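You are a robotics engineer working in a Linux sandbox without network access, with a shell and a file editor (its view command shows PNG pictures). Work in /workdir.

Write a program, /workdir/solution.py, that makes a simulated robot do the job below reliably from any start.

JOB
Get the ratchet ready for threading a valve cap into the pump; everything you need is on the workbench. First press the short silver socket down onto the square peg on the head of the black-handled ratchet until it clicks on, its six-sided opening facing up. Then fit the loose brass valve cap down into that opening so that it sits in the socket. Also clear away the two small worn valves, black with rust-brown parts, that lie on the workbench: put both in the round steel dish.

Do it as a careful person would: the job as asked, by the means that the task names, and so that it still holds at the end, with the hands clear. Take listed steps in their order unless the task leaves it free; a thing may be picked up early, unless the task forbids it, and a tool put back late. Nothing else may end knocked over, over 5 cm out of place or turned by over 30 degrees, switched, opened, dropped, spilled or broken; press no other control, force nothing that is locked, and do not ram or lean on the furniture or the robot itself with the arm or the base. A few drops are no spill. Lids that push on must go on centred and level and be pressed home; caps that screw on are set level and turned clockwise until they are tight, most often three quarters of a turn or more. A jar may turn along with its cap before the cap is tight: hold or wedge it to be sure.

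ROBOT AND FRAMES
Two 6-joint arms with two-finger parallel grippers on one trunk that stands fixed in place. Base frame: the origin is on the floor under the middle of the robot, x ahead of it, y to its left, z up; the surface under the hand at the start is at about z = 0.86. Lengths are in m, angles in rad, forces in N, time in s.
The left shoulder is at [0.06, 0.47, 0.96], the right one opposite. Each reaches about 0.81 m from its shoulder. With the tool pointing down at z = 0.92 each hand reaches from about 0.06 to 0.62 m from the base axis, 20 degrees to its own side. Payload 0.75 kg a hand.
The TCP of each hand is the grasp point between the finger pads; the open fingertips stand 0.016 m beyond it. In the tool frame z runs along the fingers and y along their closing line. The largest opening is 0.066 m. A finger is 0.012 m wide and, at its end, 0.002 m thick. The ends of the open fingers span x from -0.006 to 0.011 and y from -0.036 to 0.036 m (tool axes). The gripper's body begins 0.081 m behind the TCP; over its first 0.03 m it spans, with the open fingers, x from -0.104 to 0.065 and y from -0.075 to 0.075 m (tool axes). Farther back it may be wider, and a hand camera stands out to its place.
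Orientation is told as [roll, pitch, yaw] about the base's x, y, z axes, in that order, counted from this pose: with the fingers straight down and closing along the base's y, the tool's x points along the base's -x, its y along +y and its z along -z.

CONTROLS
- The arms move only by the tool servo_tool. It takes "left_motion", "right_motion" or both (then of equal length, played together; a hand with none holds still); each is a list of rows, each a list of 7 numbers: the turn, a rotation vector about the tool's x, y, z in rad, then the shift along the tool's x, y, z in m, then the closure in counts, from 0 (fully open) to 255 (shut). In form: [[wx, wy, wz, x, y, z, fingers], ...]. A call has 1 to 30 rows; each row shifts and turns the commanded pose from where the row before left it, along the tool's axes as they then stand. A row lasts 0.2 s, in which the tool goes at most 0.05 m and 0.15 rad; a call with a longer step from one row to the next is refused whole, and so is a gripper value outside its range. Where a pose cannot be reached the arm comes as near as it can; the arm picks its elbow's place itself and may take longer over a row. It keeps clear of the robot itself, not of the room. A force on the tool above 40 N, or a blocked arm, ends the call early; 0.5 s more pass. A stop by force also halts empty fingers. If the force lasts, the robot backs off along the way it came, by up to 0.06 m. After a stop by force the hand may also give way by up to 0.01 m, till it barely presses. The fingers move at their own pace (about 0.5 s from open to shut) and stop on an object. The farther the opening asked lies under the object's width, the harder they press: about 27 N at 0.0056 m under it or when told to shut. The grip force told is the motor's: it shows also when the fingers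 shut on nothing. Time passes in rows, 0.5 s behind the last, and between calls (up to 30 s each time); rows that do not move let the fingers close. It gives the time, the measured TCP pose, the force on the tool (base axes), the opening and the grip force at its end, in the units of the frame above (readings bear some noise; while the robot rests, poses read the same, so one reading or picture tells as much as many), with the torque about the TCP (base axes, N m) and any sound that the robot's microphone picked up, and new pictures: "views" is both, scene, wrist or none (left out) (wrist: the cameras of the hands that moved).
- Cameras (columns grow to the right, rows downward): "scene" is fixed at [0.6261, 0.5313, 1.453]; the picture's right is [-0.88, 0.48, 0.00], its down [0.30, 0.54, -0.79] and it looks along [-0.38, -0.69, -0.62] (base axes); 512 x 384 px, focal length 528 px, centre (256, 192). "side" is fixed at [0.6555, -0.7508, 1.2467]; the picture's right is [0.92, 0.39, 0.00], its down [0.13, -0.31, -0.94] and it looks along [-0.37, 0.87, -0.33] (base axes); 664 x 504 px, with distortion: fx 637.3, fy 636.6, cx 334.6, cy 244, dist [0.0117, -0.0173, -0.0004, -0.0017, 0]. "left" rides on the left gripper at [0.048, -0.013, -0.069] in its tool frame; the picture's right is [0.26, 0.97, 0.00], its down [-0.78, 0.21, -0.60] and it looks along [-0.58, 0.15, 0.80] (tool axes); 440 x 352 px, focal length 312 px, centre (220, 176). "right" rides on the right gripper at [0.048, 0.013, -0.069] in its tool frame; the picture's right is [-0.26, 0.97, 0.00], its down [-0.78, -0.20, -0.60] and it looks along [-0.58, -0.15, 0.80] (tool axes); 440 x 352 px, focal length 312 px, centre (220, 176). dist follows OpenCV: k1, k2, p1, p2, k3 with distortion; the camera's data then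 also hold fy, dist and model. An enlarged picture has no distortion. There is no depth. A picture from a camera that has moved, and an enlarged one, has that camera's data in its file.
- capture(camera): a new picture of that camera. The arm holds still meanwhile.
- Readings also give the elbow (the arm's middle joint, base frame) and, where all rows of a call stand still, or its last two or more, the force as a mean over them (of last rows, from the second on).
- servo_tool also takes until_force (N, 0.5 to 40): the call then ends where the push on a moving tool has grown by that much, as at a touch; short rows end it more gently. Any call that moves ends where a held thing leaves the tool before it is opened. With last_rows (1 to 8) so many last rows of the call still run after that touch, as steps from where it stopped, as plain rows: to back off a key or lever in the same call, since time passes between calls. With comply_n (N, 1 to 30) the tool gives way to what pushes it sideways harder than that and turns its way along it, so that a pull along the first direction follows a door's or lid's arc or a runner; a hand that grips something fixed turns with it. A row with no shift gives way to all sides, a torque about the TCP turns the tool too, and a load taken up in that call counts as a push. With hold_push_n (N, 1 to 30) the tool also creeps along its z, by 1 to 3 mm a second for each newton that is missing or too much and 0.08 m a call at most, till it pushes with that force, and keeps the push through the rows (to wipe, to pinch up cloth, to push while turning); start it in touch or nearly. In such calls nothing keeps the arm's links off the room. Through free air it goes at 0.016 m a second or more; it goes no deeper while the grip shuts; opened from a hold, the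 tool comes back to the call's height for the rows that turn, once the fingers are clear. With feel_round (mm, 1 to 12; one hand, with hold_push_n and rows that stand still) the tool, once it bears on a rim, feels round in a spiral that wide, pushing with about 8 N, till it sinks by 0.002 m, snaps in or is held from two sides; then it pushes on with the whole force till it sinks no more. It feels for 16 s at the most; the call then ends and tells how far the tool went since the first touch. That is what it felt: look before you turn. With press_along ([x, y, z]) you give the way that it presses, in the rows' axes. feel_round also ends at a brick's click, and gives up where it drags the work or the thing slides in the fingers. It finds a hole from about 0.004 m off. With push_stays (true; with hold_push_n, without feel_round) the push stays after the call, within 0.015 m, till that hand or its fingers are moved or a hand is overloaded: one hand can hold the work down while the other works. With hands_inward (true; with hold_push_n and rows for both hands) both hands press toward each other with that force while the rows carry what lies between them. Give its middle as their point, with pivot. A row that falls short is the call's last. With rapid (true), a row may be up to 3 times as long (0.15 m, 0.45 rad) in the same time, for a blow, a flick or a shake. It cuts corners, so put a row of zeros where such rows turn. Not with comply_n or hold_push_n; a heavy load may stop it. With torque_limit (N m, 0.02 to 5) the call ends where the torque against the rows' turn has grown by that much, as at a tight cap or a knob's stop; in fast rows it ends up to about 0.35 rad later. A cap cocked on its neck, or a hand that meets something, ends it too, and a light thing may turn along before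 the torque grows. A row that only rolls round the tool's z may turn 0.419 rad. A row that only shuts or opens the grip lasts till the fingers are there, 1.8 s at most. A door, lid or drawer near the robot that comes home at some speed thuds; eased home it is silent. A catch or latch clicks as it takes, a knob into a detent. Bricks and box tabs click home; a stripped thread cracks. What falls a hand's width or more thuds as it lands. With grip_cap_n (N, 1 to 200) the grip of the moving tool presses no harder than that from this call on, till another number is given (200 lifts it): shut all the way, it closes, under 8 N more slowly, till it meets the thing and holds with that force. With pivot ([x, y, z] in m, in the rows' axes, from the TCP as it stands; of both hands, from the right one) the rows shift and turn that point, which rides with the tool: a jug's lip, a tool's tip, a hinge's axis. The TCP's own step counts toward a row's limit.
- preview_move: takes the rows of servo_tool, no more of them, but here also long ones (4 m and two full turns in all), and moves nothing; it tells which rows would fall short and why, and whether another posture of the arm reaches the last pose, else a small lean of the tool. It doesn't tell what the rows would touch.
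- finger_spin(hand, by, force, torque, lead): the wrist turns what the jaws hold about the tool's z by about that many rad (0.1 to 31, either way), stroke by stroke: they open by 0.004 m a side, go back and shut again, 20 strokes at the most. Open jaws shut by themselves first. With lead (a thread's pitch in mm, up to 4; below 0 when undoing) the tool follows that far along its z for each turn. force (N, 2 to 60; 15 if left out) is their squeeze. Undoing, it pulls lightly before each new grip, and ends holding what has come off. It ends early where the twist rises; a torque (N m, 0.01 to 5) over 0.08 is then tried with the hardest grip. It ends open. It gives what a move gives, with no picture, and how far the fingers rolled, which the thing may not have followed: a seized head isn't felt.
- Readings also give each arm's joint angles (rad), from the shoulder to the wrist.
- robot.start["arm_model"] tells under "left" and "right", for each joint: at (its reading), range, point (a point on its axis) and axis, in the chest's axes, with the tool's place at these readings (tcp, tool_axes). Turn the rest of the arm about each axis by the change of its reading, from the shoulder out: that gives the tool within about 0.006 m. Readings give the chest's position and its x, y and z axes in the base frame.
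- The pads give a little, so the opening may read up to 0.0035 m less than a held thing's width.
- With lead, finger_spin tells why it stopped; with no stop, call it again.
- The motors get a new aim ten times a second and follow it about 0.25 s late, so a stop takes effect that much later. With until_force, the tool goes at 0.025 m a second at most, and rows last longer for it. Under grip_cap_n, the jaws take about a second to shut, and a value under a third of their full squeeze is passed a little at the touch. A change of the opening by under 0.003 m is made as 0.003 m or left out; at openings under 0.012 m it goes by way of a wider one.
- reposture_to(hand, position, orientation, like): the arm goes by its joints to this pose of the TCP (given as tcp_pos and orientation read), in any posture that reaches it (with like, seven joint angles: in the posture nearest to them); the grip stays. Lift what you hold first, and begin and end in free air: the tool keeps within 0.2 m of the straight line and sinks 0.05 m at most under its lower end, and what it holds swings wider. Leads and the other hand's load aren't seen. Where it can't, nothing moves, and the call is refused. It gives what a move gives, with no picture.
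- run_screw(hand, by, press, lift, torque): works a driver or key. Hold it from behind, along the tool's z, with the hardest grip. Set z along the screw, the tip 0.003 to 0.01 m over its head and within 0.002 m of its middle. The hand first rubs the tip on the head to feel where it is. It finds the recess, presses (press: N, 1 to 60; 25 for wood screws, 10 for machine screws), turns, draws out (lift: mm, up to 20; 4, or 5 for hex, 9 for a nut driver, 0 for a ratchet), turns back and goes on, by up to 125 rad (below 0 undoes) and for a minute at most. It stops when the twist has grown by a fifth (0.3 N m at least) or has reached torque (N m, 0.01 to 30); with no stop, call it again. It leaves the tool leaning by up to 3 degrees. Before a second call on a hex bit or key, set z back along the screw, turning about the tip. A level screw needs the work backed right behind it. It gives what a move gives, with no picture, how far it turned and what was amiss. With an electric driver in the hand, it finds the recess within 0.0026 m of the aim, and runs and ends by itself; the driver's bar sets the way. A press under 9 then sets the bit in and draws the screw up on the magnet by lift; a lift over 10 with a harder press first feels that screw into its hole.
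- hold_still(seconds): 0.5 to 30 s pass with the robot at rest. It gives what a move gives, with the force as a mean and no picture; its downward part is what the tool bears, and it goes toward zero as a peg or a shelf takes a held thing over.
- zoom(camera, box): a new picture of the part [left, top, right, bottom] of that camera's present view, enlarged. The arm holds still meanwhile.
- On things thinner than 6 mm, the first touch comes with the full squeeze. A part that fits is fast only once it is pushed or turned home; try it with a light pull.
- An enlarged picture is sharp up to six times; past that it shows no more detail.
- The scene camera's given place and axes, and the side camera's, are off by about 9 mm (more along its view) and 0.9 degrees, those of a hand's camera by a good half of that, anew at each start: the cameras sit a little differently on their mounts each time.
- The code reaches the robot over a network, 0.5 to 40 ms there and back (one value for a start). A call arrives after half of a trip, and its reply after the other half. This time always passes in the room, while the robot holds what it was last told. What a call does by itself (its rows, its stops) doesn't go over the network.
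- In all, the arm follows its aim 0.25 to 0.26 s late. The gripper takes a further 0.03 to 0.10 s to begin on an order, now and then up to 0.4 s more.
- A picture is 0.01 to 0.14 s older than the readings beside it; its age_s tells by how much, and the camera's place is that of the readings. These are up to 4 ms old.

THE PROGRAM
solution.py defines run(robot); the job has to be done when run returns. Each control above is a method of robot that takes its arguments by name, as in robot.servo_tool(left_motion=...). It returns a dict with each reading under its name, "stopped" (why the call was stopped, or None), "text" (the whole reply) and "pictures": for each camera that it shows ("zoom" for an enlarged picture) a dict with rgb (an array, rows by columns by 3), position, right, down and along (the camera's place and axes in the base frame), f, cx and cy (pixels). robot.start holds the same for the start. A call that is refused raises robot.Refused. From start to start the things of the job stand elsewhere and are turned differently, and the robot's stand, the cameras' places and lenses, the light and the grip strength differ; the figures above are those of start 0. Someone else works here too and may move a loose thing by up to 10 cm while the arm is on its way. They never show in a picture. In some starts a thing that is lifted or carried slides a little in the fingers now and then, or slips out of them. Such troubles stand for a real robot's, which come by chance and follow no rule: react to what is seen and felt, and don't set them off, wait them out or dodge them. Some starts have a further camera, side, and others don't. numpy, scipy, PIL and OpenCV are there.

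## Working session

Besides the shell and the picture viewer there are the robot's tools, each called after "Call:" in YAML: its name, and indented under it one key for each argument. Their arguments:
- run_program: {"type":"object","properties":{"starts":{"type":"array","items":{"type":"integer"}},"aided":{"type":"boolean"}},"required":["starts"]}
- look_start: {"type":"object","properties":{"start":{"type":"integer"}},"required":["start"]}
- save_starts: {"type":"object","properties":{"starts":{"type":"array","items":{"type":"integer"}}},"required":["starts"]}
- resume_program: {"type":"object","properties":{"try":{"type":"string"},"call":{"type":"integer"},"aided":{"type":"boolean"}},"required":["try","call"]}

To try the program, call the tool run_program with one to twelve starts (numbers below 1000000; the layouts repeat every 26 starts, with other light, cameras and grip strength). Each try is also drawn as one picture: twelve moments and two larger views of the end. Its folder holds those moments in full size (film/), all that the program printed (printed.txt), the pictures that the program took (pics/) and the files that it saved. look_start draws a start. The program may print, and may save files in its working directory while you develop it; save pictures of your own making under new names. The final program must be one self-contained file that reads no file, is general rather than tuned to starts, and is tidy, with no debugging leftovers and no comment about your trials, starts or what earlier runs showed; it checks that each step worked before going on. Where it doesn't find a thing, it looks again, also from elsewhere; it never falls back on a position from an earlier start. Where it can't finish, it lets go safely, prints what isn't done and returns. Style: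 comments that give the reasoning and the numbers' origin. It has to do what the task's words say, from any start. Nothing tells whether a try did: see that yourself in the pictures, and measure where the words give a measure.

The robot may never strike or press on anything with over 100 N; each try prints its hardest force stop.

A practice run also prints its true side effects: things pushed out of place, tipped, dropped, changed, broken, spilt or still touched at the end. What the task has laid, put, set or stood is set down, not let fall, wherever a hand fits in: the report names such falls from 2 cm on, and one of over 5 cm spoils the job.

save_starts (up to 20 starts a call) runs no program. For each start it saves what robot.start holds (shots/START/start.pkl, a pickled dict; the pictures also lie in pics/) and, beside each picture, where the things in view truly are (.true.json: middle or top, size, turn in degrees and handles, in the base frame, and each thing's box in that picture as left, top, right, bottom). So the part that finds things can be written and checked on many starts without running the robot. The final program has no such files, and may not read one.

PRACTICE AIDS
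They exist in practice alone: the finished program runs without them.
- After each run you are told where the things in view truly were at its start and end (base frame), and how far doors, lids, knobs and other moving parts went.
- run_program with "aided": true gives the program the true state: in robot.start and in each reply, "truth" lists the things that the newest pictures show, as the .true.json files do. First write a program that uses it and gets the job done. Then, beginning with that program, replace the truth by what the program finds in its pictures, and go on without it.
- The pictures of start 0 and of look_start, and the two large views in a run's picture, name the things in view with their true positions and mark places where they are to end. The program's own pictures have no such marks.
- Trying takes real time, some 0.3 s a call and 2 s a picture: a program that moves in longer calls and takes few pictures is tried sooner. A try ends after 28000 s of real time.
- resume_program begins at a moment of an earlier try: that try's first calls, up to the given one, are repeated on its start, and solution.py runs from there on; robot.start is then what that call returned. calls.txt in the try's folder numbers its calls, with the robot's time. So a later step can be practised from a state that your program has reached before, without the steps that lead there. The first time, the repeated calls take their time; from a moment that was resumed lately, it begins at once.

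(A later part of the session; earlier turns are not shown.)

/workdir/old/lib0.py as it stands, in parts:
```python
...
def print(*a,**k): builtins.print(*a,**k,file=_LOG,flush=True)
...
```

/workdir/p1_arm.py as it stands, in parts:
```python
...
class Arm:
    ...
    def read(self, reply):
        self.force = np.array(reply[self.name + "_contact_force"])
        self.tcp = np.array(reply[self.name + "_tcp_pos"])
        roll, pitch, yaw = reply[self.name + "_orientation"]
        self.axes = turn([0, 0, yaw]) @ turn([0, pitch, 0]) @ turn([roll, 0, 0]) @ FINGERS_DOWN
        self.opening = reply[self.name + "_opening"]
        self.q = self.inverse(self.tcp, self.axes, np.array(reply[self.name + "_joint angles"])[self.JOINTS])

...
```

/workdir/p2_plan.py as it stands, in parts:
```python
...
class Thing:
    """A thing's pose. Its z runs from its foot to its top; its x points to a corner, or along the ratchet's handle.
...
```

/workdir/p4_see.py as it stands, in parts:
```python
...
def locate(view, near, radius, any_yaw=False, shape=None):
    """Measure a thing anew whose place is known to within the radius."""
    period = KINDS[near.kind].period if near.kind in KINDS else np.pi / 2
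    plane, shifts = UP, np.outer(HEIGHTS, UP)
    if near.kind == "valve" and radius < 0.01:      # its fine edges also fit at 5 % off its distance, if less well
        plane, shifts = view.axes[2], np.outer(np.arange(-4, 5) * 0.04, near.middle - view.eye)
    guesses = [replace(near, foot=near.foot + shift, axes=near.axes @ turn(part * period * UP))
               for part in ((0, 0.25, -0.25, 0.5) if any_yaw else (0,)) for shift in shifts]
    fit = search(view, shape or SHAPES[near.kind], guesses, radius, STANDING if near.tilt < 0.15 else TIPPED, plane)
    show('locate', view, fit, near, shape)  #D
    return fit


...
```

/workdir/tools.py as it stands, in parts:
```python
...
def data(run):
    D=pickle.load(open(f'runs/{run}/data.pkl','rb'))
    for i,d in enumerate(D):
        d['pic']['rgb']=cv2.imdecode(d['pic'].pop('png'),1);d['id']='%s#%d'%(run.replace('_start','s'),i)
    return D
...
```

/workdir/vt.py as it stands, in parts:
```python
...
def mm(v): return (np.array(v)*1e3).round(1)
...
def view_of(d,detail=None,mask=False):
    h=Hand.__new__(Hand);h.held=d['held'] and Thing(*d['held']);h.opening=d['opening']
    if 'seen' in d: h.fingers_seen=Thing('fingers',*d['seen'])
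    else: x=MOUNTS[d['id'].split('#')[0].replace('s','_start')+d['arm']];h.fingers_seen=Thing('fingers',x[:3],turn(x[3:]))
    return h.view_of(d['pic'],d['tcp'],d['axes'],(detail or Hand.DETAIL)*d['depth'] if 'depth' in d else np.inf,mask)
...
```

```bash
cd /workdir && cat p5_bench.py
```

```text
# ---------------------------------------------------------------- looking round the bench

class Bench:
    """What is known of the things on the bench, and the moves and looks that keep it up to date."""

    # Posts (x, y to the hand's own side, inward yaw) from which the two hands together see the whole bench.
    # A hand waits at the last one, out of the other's way.
    POSTS = [(0.32, 0.20, 1.4), (0.27, 0.12, 0.0), (0.27, 0.29, 0.0)]
    EYE = np.array([0.048, 0.0, -0.069])    # the camera's place in the tool frame
    GAZE = np.array([-0.05, 0.0, 0.095])    # a spot in the tool frame that shows between the open fingers, 0.19 m away

    def __init__(self, robot):
        self.hands = [Hand(robot, "left"), Hand(robot, "right")]
        self.ratchet = self.dish = self.washer = None
        self.peg = self.socket = self.cap = None    # the bare peg, the socket on it and the cap on that, if seen so
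        self.stored = []                            # the valves in the dish
        self.leads = []                             # what may be loose parts
        self.looks = []                             # where leads have been looked at, and from where
        self.surveys = 0

    def things(self, *but):
        known = [self.ratchet, self.dish, self.washer, self.socket, self.cap, *self.stored,
                 *(lead for lead in self.leads if lead.score > 0.3)]
        return [thing for thing in known if thing and thing not in but]

    def move(self, hand, tcp, axes):
        """Go to a pose. A load is carried low, and round what is tall: if it slips out, it does not fall far."""
        outline = np.vstack([hand_points(hand.opening), *([hand.held.hull()] if hand.held else [])])
        margin, step = (0.01, 0.025) if hand.held else (0.025, 0.04)
        edge = min(0.28, hand.tcp[0], tcp[0]) - 0.001       # nothing is carried out over the bench's edge
        choices = []
        for bow in (0, 0.06, -0.06):
            route = hand.route(tcp, axes, step, bow * heading(bearing(tcp - hand.tcp) + np.pi / 2))
            points = np.vstack([outline @ turned.T + at * [1, 1, 0] for at, turned in route])
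            tops = np.full(len(points), BENCH + PEG_TOP)        # clears any loose part, seen or not
            for thing in self.things(self.washer):
                aside, top = thing.extent(points)
                tops[aside < margin + 0.01] = tops[aside < margin + 0.01].clip(top + 0.005)
            height = (tops - points[:, 2]).max() + margin
            scrape = max(0.0, 0.015 - self.washer.extent(points)[0].min()) if self.washer else 0.0
            if not bow or all(at[0] > edge and hand.stretch(np.r_[at[:2], height], turned) < 0.572
                              for at, turned in route):
                cost = bool(hand.held) * max(height, hand.tcp[2], tcp[2]) + 0.1 * abs(bow) + 3 * scrape
                choices.append((cost, route, height))
        log('   move', [mm(c[0] - BENCH) for c in choices]) if hand.held else None  #D
        hand.travel(*min(choices, key=lambda choice: choice[0])[1:])

    def post(self, hand, x, y, yaw):
        tcp = np.array([x, -hand.mirror * y, BENCH + 0.27])
        if np.linalg.norm(hand.tcp - tcp) > 0.015:
            self.move(hand, tcp, hand_axes(hand.mirror * yaw, -0.1))
        if hand.closure:
            hand.fingers(FULL_OPENING)

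    def park(self, but=None):
        for hand in self.hands:
            if hand is not but:
                self.post(hand, *self.POSTS[-1])

    def survey(self):
        """Look over the whole bench, each time from somewhat different places."""
        nudge = 0.035 * min(self.surveys, 1) * heading(2.4 * self.surveys)
        self.surveys += 1
        charts = []
        for hand in self.hands:
            self.park(but=hand)
            shots = []
            for post in self.POSTS:
                self.post(hand, *(post + nudge))
                shots.append((hand.picture(), hand.tcp, hand.axes))
            hand.calibrate([picture for picture, _, _ in shots])
            charts += [Chart(hand.view_of(*shot)) for shot in shots]
        fixtures, self.leads = [], []
        for chart in charts:
            found = [thing for thing in chart.ratchets() + chart.dishes() if thing.score > SURE[thing.kind]]
            fixtures += found + [thing for thing in [locate_washer(chart.view)] if thing.score > SURE["washer"]]
            self.leads += chart.parts(found)
        # The washer stays where it is, and a close look tells the ratchet's place better than a survey does.
        fixtures += filter(None, [self.washer, self.ratchet])
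        self.ratchet, self.washer = (likeliest(t for t in fixtures if t.kind == kind) for kind in ("ratchet", "washer"))
        self.dish = likeliest(t for t in fixtures if t.kind == "dish") or self.dish
        log('survey', *[brief(t) for t in [self.ratchet, self.dish, self.washer] + sorted(self.leads, key=lambda t: -t.score)[:8] if t])  #D

    def hidden(self, place, tcp, axes):
        """Whether a known thing stands between a place and the camera of a hand at this pose."""
        sight = np.linspace(place + 0.005 * UP, tcp + axes @ self.EYE, 24)
        screens = (thing.extent(sight) for thing in self.things() if span(thing.foot, place) > 0.03)
        return any(np.any((aside < 0.01) & (sight[:, 2] < top + 0.01)) for aside, top in screens)

    def inspect(self, place, earlier=(), distance=1.0, leans=(-0.1, 0.1, 0.3)):
        """Bring a hand's camera close to a place, with nothing in the way and on another side than the earlier eyes."""
        def cost(way):
            side = bearing(way.tcp + way.axes @ self.EYE - place)
            turns = [nearest(side - bearing(eye - place), 0, 2 * np.pi) for eye in earlier[-2:]]
            sameness = sum((max(0.0, 2.1 - abs(angle)) / 0.35) ** 2 for angle in turns)
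            flatness = 8 * (lean_of(way.axes) > max(leans) + 0.01)
            return way.cost + sameness + flatness + 30 * self.hidden(place, way.tcp, way.axes)

        # Leaning by 0.5, a hand sees farther and stays well back from the place, but its view is too flat to be good.
        poses = [hand_axes(yaw, lean) for yaw in YAWS for lean in (*leans, 0.5)]
        ways = (way_at(hand, place + 0.02 * UP - distance * axes @ self.GAZE, axes, FULL_OPENING, self.things())
                for hand, axes in product(self.hands, poses))
        way = min(filter(None, ways), key=cost, default=None)
        if not way:
            raise Setback("a place cannot be looked at from close by")
        log('inspect', mm(place), way_text(way))  #D
        self.park(but=way.hand)
        self.move(way.hand, way.tcp, way.axes)
        if way.hand.closure:
            way.hand.fingers(FULL_OPENING)
        return way.hand

    def notice(self, view, place):
        """Put what a close look shows at the place instead of the older leads there; farther out it counts for less."""
        seen = Chart(view).parts([thing for thing in (self.ratchet, self.dish) if thing])
        fresh = [lead if span(lead.foot, place) < 0.06 else replace(lead, score=lead.score / 2) for lead in seen]
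        self.leads = [lead for lead in self.leads if span(lead.foot, place) > 0.03] + fresh
        log('  notice', *[brief(t) for t in fresh])  #D
        return fresh

    def in_dish(self, thing):
        return self.dish is not None and span(thing.foot, self.dish.foot) < DISH_RADIUS - 0.005

    def is_loose(self, thing):
        on_ratchet = self.ratchet and thing.kind != "valve" and self.ratchet.extent(thing.middle[None])[0][0] < 0.004
        return not on_ratchet and not self.in_dish(thing)

    def find(self, kind):
        """Look closely at the leads, the likeliest first and twice at the most, until one proves to be a loose part."""
        first = len(self.looks)

        def eyes_on(lead, since=0):
            return [eye for place, eye in self.looks[since:] if span(place, lead.foot) < 0.04]

        def promise(lead):      # from afar, a cap on its side and a valve can be taken for each other
            alike = {lead.kind, kind} == {"cap", "valve"}
            return lead.score * (1.0 if lead.kind == kind else 0.1 * alike)

        for _ in range(6):
            leads = [lead for lead in filter(self.is_loose, self.leads)
                     if promise(lead) and len(eyes_on(lead, first)) < 2]
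            if not leads:
                break
            place = (lead := max(leads, key=promise)).foot
            hand = self.inspect(place, eyes_on(lead))
            view = hand.look()
            self.looks.append((place, view.eye))
            near = likeliest(lead for lead in self.notice(view, place)
                             if lead.kind == kind and self.is_loose(lead) and span(lead.foot, place) < 0.06)
            if not near:
                continue
            part = identify(hand.close_up(near, 0.015), kind, near.foot)
            show('identify', view, part, near)  #D
            part = hand.sight(part, 0.003, any_yaw=True)
            if part.score > SURE[kind] and self.is_loose(part):
                self.leads = [lead for lead in self.leads
                              if span(lead.foot, part.middle) > (0.035 if lead.kind == kind else 0.02)]
                return part, hand.view
        raise Setback(f"no loose {kind} is to be seen")

    def examine_ratchet(self):
        """See what is on the ratchet's head. Anything but what was left there has to be seen from two sides."""
        if not self.ratchet:
            raise Setback("the ratchet is not to be seen")
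        eyes, stages = [], [stage_of(self.socket, self.cap)]
        while len(eyes) < 4:
            hand = self.inspect(self.ratchet.foot + 0.015 * UP, eyes)
            peg, socket, cap = read_head(hand, self.ratchet.foot)
            eyes.append(hand.view.eye)
            if peg or socket:
                self.ratchet = replace(self.ratchet, foot=np.r_[(peg or socket).foot[:2], BENCH], score=1.0)
                stages.append(stage_of(socket, cap))
                if stages[-1] in stages[:-1]:
                    self.peg, self.socket, self.cap = peg, socket, cap
                    return stages[-1]
        self.ratchet = replace(self.ratchet, score=0.0)
        raise Setback("the head of the ratchet cannot be made out")

    def examine_dish(self):
        """Measure the dish and count the valves in it."""
        if not self.dish:
            raise Setback("the dish is not to be seen")
        view = self.inspect(self.dish.foot, distance=1.8, leans=(-0.1, 0.05)).look()    # steeply, past its wall
        self.dish = confirmed(locate(view, Thing("dish", np.r_[self.dish.foot[:2], BENCH]), 0.06))
        self.stored = valves_in(view, self.dish)
        log('  stored', *[brief(t) for t in self.stored])  #D
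```

```bash
cd /workdir && cat d2_dev.py | head -70; ./lg.sh 057_58 82 87 200; cat lg.sh
```

```text
import builtins, pickle, time, traceback
_LOG=open('log.txt','w')
NOW={'clock':0,'truth':None}
def log(*a): builtins.print('%5.0f'%NOW['clock'],*a,file=_LOG,flush=True)
np.set_printoptions(legacy='1.25',suppress=True,linewidth=200)
def mm(v): return (np.array(v)*1e3).round(1)
NM={'socket':'wrench socket','cap':'brass valve cap','valve':'worn valve','dish':'steel parts dish','peg':'ratchet wrench drive','ratchet':'ratchet wrench drive'}
DATA=[]
def brief(t): return '%s(%.0f,%.0f,%.0f t%.0f y%.0f s%.2f)'%(t.kind,*t.foot[:2]*1e3,(t.foot[2]-BENCH)*1e3,np.degrees(t.tilt),np.degrees(t.yaw),t.score)
def way_text(w): return w and '[%s yaw %.0f lean %.0f cost %.1f]'%(w.hand.name,np.degrees(bearing(w.axes[:,1])-np.pi/2),np.degrees(lean_of(w.axes)),w.cost)
def keep(hand,reply):
    NOW['truth']=reply.get('truth');p=dict(reply['pictures'].get('zoom') or reply['pictures'][hand.name])
    DATA.append(dict(tag='',arm=hand.name,pic=p,tcp=hand.tcp,axes=hand.axes,opening=hand.opening,truth=reply.get('truth'),clock=NOW['clock'],fits=[],hand=hand,held=hand.held and (hand.held.kind,hand.held.foot,hand.held.axes)))
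    DATA[-1]['seen']=hand.fingers_seen and (hand.fingers_seen.foot,hand.fingers_seen.axes)
def true(kind,near):
    l=[t for t in NOW['truth'] or [] if t['name']==NM[kind]]
    return min(l,key=lambda t:span(t['centre'],near),default=None)
def show(tag,view,fit,prior,shape=None):
    if fit.kind=='dish' and shape is None and fit.score<0.3: return
    t=true(fit.kind,fit.foot);x=''
    if t:
        c=np.array(t['centre']);m=fit.middle if fit.kind in KINDS else fit.at(0.027 if fit.kind=='peg' else 0.021)
        x='| off true %s tilt %s'%(mm(m-c).round(),t.get('tilt'))
    log('   #%d'%(len(DATA)-1),tag,brief(fit),'d',mm(fit.foot-prior.foot),x)
    DATA[-1]['fits'].append((tag,fit.kind,fit.foot,fit.axes,fit.score,prior.foot,prior.axes,'head' if shape is CAP_HEAD else 'on' if shape is HALF_HIDDEN['socket'] else 'out' if shape is MOUNTED_OUTSIDE else 'on' if shape is MOUNTED else 'close' if shape is DISH_CLOSE else None))
def trace(tag,hand,target,top,outward):
    U=heading(bearing(hand.axes[:,1])-np.pi/2 if target.kind!='peg' else outward);M=np.array([U,np.cross(UP,U),UP]).T;R=turn(np.cross(target.axis,UP));x=''
    e=1e3*(R@(hand.load.foot-target.at(top)))@M
    NOW['truth']=NOW.get('last');a,b=true(hand.held.kind,hand.tcp),true(target.kind,hand.tcp)
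    if a and b:
        d=1e3*(np.array(a['centre'])-KINDS[hand.held.kind].height/2*(R@hand.load.axis)-np.array(b['centre'])-(0.0055 if target.kind=='peg' else 0.016)*UP)@M
        x='| true %.0f %.0f %.0f tilt %s yaw %.0f'%(*d,a.get('tilt'),nearest(a['yaw']-(5.5+b['now']+(true('wrench',hand.tcp) or {'yaw':-90})['yaw']+90 if target.kind=='peg' else b['yaw']),0,90 if target.kind=='peg' else 60))
        if tag=='hover':
            f=lambda t:'(%.1f %.1f %.1f)'%tuple(1e3*(R@(hand.load.foot-t.at(top)))@M-d)
            x+=' ERR '+target.kind+' '+' '.join(f(t) for t in NOW['sightings'])+' final '+f(target)
    log('    ',tag,'%.1f %.1f %.1f'%tuple(e),x)
NM['wrench']='ratchet wrench'
_read=Arm.read
def read(self,reply):
    NOW['clock']=reply['clock'];NOW['last']=reply.get('truth')
    if 'heard' in reply['text']: log('     HEARD',reply['text'][reply['text'].index('heard'):][:60].split('\n')[0])
    _read(self,reply)
Arm.read=read
_run=run
def run(robot):
    try: _run(robot)
    except Exception:
        log(traceback.format_exc()[-900:]);print('CRASH')
    log('END cpu %.0f'%time.process_time())
    for d in DATA:
        h=d.pop('hand');d['pic']['png']=cv2.imencode('.png',d['pic'].pop('rgb'))[1]
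        if not d['seen']: d['seen']=(h.fingers_seen.foot,h.fingers_seen.axes)
    pickle.dump(DATA,open('data.pkl','wb'))
 82 #20 locate peg(311,-0,-1 t2 y3 s0.72) d [ 1.3 -1.4 -1.4] | off [ 1 7 -1] tilt None
 82 #21 locate peg(310,2,1 t3 y4 s0.72) d [-1 1.9 1.9] | off [-0 8 0] tilt None
 82 inspect [355.8 88.8 860 ] [right yaw 75 lean 17 cost 0.1]
#!/bin/bash
# run from to
awk -v a=$2 -v b=$3 '$1>=a && $1<=b' runs/${1/_/_start}/log.txt | grep -vE "locate dish|calib" | sed -E 's/ +/ /g; s/off true/off/; s/\. / /g; s/\.\]/]/g' | cut -c1-${4:-170}
```

```bash
cd /workdir && grep -nE "#8[2-7] " runs/057_start58/log.txt | cut -c1-200; grep -n -A3 -B6 "#84 " runs/057_start58/log.txt | cut -c1-160 | head -20; python3 - <<'E'
exec(open('vt.py').read())
D=data('057_start58')
for i in (84,85):
    d=D[i];f=d['fits'][0]
    for mask in (False,True):
        v=view_of(d,mask=mask)
        for r in (0.006,0.01):
            n=locate(v,Thing('valve',f[5],f[6]),r);print(i,mask,r,round(f[4],2),round(n.score,2),mm(n.foot),mm(f[2]),mm(f[5]))
E
```

```text
140:  241    #82 identify valve(302,-81,7 t2 y7 s0.65) d [0.1 0.9 7. ] | off true [ 4. 16.  7.] tilt 0
141:  241    #83 locate valve(296,-87,14 t3 y9 s0.68) d [-5.6 -5.4  6.5] | off true [-1. 10. 14.] tilt 0
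143:  246    #84 locate valve(297,-89,14 t3 y16 s0.44) d [ 1.2 -1.7  0.9] | off true [-0.  8. 14.] tilt 0
144:  246    #85 locate valve(296,-90,16 t1 y17 s0.44) d [-1.3 -1.3  1.5] | off true [-1.  7. 16.] tilt 0
137-  237   stored
138-  237 inspect [271.8 -75.9 860. ] [right yaw 60 lean 17 cost 0.0]
139-  241   notice valve(302,-82,0 t0 y0 s1.00)
140-  241    #82 identify valve(302,-81,7 t2 y7 s0.65) d [0.1 0.9 7. ] | off true [ 4. 16.  7.] tilt 0
141-  241    #83 locate valve(296,-87,14 t3 y9 s0.68) d [-5.6 -5.4  6.5] | off true [-1. 10. 14.] tilt 0
142-  241 fetch valve(296,-87,14 t3 y9 s0.68) direct [right yaw 60 lean 15 cost 0.1] best [right yaw 60 lean 15 cost 0.1]
143:  246    #84 locate valve(297,-89,14 t3 y16 s0.44) d [ 1.2 -1.7  0.9] | off true [-0.  8. 14.] tilt 0
144-  246    #85 locate valve(296,-90,16 t1 y17 s0.44) d [-1.3 -1.3  1.5] | off true [-1.  7. 16.] tilt 0
145-  246 SETBACK the valve is not where it was
146-  262 calib left [ 6.3 -4.1  0.2] 0.66
84 False 0.006 0.44 0.69 [301.1 -83.6 863. ] [297.3 -88.5 874.4] [296.1 -86.8 873.5]
84 False 0.01 0.44 0.52 [298.5 -87.  870. ] [297.3 -88.5 874.4] [296.1 -86.8 873.5]
84 True 0.006 0.44 0.69 [301.1 -83.6 863. ] [297.3 -88.5 874.4] [296.1 -86.8 873.5]
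84 True 0.01 0.44 0.52 [298.5 -87.  870. ] [297.3 -88.5 874.4] [296.1 -86.8 873.5]
85 False 0.006 0.44 0.67 [301.  -83.3 862.5] [296.  -89.8 876. ] [297.3 -88.5 874.4]
85 False 0.01 0.44 0.66 [300.3 -83.9 863.9] [296.  -89.8 876. ] [297.3 -88.5 874.4]
85 True 0.006 0.44 0.67 [301.  -83.3 862.5] [296.  -89.8 876. ] [297.3 -88.5 874.4]
85 True 0.01 0.44 0.66 [300.3 -83.9 863.9] [296.  -89.8 876. ] [297.3 -88.5 874.4]
```

```bash
cd /workdir && sed -i 's/np.arange(-4, 5) \* 0.04, near.middle/np.arange(-3, 4) * 0.04, near.middle/' p4_see.py && diff old/v057/p4_see.py p4_see.py; cat final.sh; ./final.sh; awk 'length>120' solution.py; wc -l solution.py; grep -n "log(\|show(\|trace(\|NOW\|#D" solution.py | head; mkdir -p old/v058 && cp p?_*.py solution.py old/v058/
```

```text
42c42
<     shape.marking(0.0048, 0.018).marking(0.0017, 0.018).marking(0.0042, 0, face=-UP).tone(0.005, 0.004, BRASS, 75)
---
>     shape.marking(0.0048, 0.018).marking(0.0017, 0.018).marking(0.0042, 0, face=-UP).tone(0.005, 0.004, BRASS, 85)
#!/bin/bash
cat p0_head.py p1_arm.py p2_plan.py p3_fit.py p4_see.py p5_bench.py p6_job.py | grep -v '#D$' > solution.py
python3 -m py_compile solution.py
1774 solution.py
33:    size, cosine = np.linalg.norm(sine), (np.trace(matrix) - 1) / 2
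571:        level = np.log(self.rgb + 10)
948:    level = np.log(sample(view.rgb, view.pixels(points)).mean(2) + 10)
1119:                       "rgb": np.exp(np.mean([np.log(picture["rgb"] + 10.0) for picture in pictures], axis=0)) - 10}
```

```bash
cd /workdir && cat p2_plan.py
```

```text
# ---------------------------------------------------------------- things and room for the hand

@dataclass
class Kind:
    profile: list       # radius and height of the corners of its outline from the side, from the foot up
    width: float        # between the fingers
    grip: float         # how far from its foot the middle of the fingers' hold belongs
    period: float       # the turn about its axis after which it looks the same
    lying: tuple        # the tilts from the vertical at which it can rest on its side
    glint: float        # how high over the bench its brightest part is

    @property
    def height(self):
        return self.profile[-1][1]


# Sizes as measured in the hand cameras' pictures. The cap is held by its hexagon alone, which stays above the socket.
KINDS = {
    "socket": Kind([(0.012, 0), (0.015, 0.012), (0.015, 0.032)], 0.030, 0.022, np.pi / 3, (1.13, 1.57), 0.027),
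    "cap": Kind([(0.0063, 0), (0.0099, 0.007), (0.012, 0.016), (0.012, 0.025)],
                0.022, 0.0235, np.pi / 3, (1.36,), 0.015),
    "valve": Kind([(0.0077, 0), (0.0077, 0.0145), (0.0048, 0.018)], 0.014, 0.012, np.pi / 2, (1.65,), 0.008),
}
DISH_RADIUS, DISH_HEIGHT, DISH_FLOOR = 0.075, 0.042, 0.014
WHEEL_RADIUS, HUB_RADIUS = 0.102, 0.069
PEG_TOP, PEG_LENGTH = 0.0325, 0.0105    # the peg's top is measured from the bench
RATCHET_LENGTH = 0.225                  # from the peg to the end of the handle
SOCKET_DEPTH = 0.0175                   # of its six-sided opening
SEAT = PEG_TOP - PEG_LENGTH             # the height of the socket's foot when it is on
APPROACH, RELEASE = 0.024, 0.016        # how much wider than a part the fingers open to come round it and to leave it
HEIGHT_DOUBT = 0.012                    # how far the bench may seem to lie off its true height


@dataclass(eq=False)
class Thing:
    """A thing's pose. Its z runs from its foot to its top; its x points to a corner, or along the ratchet's handle.

    The foot is the middle of its lower end: for ratchet and peg the bench under the peg, for the washer a wheel's hub.
    """
    kind: str
    foot: np.ndarray
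    axes: np.ndarray = field(default_factory=lambda: np.eye(3))
    score: float = 0.0      # how well the picture agrees with it, from 0 to 1

    @property
    def axis(self):
        return self.axes[:, 2]

    @property
    def yaw(self):
        return bearing(self.axes[:, 0])

    @property
    def tilt(self):
        return angle_between(self.axis, UP)

    @property
    def middle(self):
        return self.at(KINDS[self.kind].height / 2) if self.kind in KINDS else self.at(SEAT)

    def at(self, height):
        return self.foot + height * self.axis

    def moved(self, rotation, shift):
        return replace(self, foot=rotation @ self.foot + shift, axes=rotation @ self.axes)

    def seen_from(self, tcp, axes):
        """The thing in the frame of a tool at this pose."""
        return self.moved(axes.T, -axes.T @ tcp)

    def turned(self, rotation):
        return replace(self, axes=rotation @ self.axes)

    def hull(self):
        ring = heading(np.arange(12) * np.pi / 6)
        return np.vstack([radius * ring + z * UP for radius, z in KINDS[self.kind].profile]) @ self.axes.T + self.foot

    def resting(self, place):
        """The thing as it is turned, with its middle over the place and its lowest point at that height."""
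        return self.moved(np.eye(3), place - np.r_[self.middle[:2], self.hull()[:, 2].min()])

    def breadth(self, axes=np.eye(3)):
        """Its size between fingers with these axes, which take it across or from end to end."""
        return KINDS[self.kind].height if abs(self.axis @ axes[:, 1]) > 0.7 else KINDS[self.kind].width

    def hold(self, axes):
        """Where such fingers take it: upside down, by the end that is up. The fingertips stay off the bench."""
        kind = KINDS[self.kind]
        across = self.at(kind.grip if self.tilt < 2.3 else kind.height / 3)
        point = self.middle if self.breadth(axes) == kind.height else across
        return np.r_[point[:2], max(point[2], self.hull()[:, 2].min() + 0.011)]

    def extent(self, points):
        """How far each point is from the thing as seen from above, and the height of the thing's top."""
        if self.kind == "washer":
            # Its tyre begins 10 mm before the hub and its frame 35 mm behind. The hub's y is known only to 15 mm.
            before, beside = self.foot[0] - points[:, 0], np.abs(points[:, 1] - self.foot[1]) - WHEEL_RADIUS - 0.015
            return np.minimum(np.maximum(before - 0.01, beside), before + 0.035), np.inf
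        if self.kind == "dish":
            rim = np.hypot(*(points - self.foot)[:, :2].T) - DISH_RADIUS
            return np.maximum(rim, -rim - 0.012), BENCH + DISH_HEIGHT
        if self.kind == "ratchet":
            spine, radius, top = RATCHET_LENGTH * heading(self.yaw), 0.016, BENCH + PEG_TOP
        else:
            kind = KINDS[self.kind]
            spine, radius, top = kind.height * self.axis, max(kind.profile)[0], self.hull()[:, 2].max()
        flat, spine = (points - self.foot)[:, :2], spine[:2]
        along = np.clip(flat @ spine / (spine @ spine + 1e-12), 0, 1)
        return np.hypot(*(flat - along[:, None] * spine).T) - radius, top


def likeliest(things):
    return max(things, key=lambda thing: thing.score, default=None)


def lattice(xs, ys, zs):
    """Points about a centimetre apart through a box."""
    ticks = [np.linspace(low, high, 2 + int((high - low) / 0.014)) for low, high in (xs, ys, zs)]
    return np.stack(np.meshgrid(*ticks), -1).reshape(-1, 3)


# The job sheet gives the body's outline; the pictures show it to be a cross of the fingers' rail and two mounts.
HAND_BODY = np.vstack([lattice((-0.03, 0.03), (-0.075, 0.075), (-0.115, -0.081)),
                       lattice((-0.104, -0.03), (-0.037, 0.037), (-0.125, -0.081)),
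                       lattice((0.03, 0.065), (-0.035, 0.035), (-0.115, -0.065)),
                       list(product((-0.035, 0.035), (-0.035, 0.035), (-0.16, -0.23)))])      # the wrist


def finger_point(opening, side, back, edge, outer=False):
    """A point in the tool frame, so far back from a fingertip, on the finger's edge toward (1) or off (-1) the camera.

    A finger is a wedge; its slopes were measured in the pictures.
    """
    thickness = 0.0017 + 0.34 * back if outer else 0.0
    return np.array([edge * (0.005 + back * (0.2 if edge > 0 else 0.35)),
                     side * (opening / 2 + 0.0967 * back + thickness), FINGERTIP - back])


@lru_cache
def finger_points(opening, side, length):
    return np.array([finger_point(opening, side, back, edge, outer)
                     for back in np.linspace(0, length, 8) for edge in (-1, 1) for outer in (False, True)])


def hand_points(opening):
    """Points that outline the hand, in the tool frame."""
    return np.vstack([HAND_BODY, finger_points(opening, -1, 0.07), finger_points(opening, 1, 0.07)])


def crowding(tcp, axes, opening, others):
    """The cost of the hand's coming close to other things or the bench at this pose."""
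    points = hand_points(opening) @ axes.T + tcp
    gaps = [points[:len(HAND_BODY), 2].min() - BENCH]
    for thing in others:
        aside, top = thing.extent(points)
        gaps.append(np.maximum(aside, points[:, 2] - top).min())
    # A gap of 15 mm covers the errors of the looks and of the arm; a narrower one costs ever more.
    return sum((max(0.0, 0.015 - gap) / 0.006) ** 2 for gap in gaps)


@dataclass
class Way:
    """A pose for a hand, and how awkward it is."""
    hand: "Hand"
    tcp: np.ndarray
    axes: np.ndarray
    cost: float
    goal: Thing = None      # where that brings what the hand holds


def way_at(hand, tcp, axes, opening, others):
    """The pose with its cost, or None if it or the approach from above is out of reach."""
    twist = nearest(bearing(axes[:, 1]) - np.pi / 2 - bearing(tcp - hand.shoulder), 0, 2 * np.pi)
    stretch = hand.stretch(np.r_[tcp[:2], max(tcp[2], BENCH + 0.08)], axes)
    q = hand.posture(tcp, axes) if abs(twist) < 2.6 and stretch < 0.585 else None
    if q is None:
        return None
    # Best are a slight lean, a hand in line with its arm, and an elbow and a wrist that are not nearly straight.
    # Near full stretch the joints' friction reads as a force on the tool, enough to stop a move.
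    strains = [(lean_of(axes) - 0.26) / 0.5, twist, max(0.0, stretch - 0.55) / 0.017, max(0.0, 0.45 - q[4]) / 0.15]
    bumps = sum(span(tcp, at) < 0.08 and np.linalg.norm(turn_vector(axes @ turned.T)) < 0.5
                for at, turned in hand.bumps)
    return Way(hand, tcp, axes, np.square(strains).sum() + crowding(tcp, axes, opening, others) + 40 * bumps)


def cheapest(ways):
    return min(filter(None, ways), key=lambda way: way.cost, default=None)


def lean_of(axes):
    """The lean of hand_axes that these tool axes have."""
    return np.arctan2(-axes[2, 0], -axes[2, 2])


YAWS = np.radians(np.arange(-180, 180, 15))
LEANS = np.radians([-39, -34, -28, -20, -10, 5, 15, 22, 30, 38, 43, 48])    # beyond these the gripper meets the bench


def run_in(axes):
    """From a grasp to where its approach begins: back along the fingers, and above any loose part."""
    return 0.04 * axes[:, 2] / axes[2, 2]


def carrying(held, goal):
    """The TCP and axes at which a thing, given in the tool frame, has the pose of the goal."""
    axes = goal.axes @ held.axes.T
    return goal.foot - axes @ held.foot, axes


def delivery(hand, held, goals, others):
    """The best way to bring a held thing to one of the goals, each given with its own cost, or None."""
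    best = None
    for cost, goal in sorted(goals, key=lambda entry: entry[0]):
        if best and cost >= best.cost:
            break
        way = way_at(hand, *carrying(held, goal), held.breadth() + RELEASE, others)
        best = cheapest([best, way and replace(way, cost=way.cost + cost, goal=goal)])
    return best


def unrest(part):
    """The cost of letting go of a part turned like this: it should come to rest upright, and without much of a fall."""
    rests = [(0.0, 0), *((tilt, 10) for tilt in KINDS[part.kind].lying), (np.pi, 25)]
    return min(cost + ((part.tilt - tilt) / 0.1) ** 2 for tilt, cost in rests)
```

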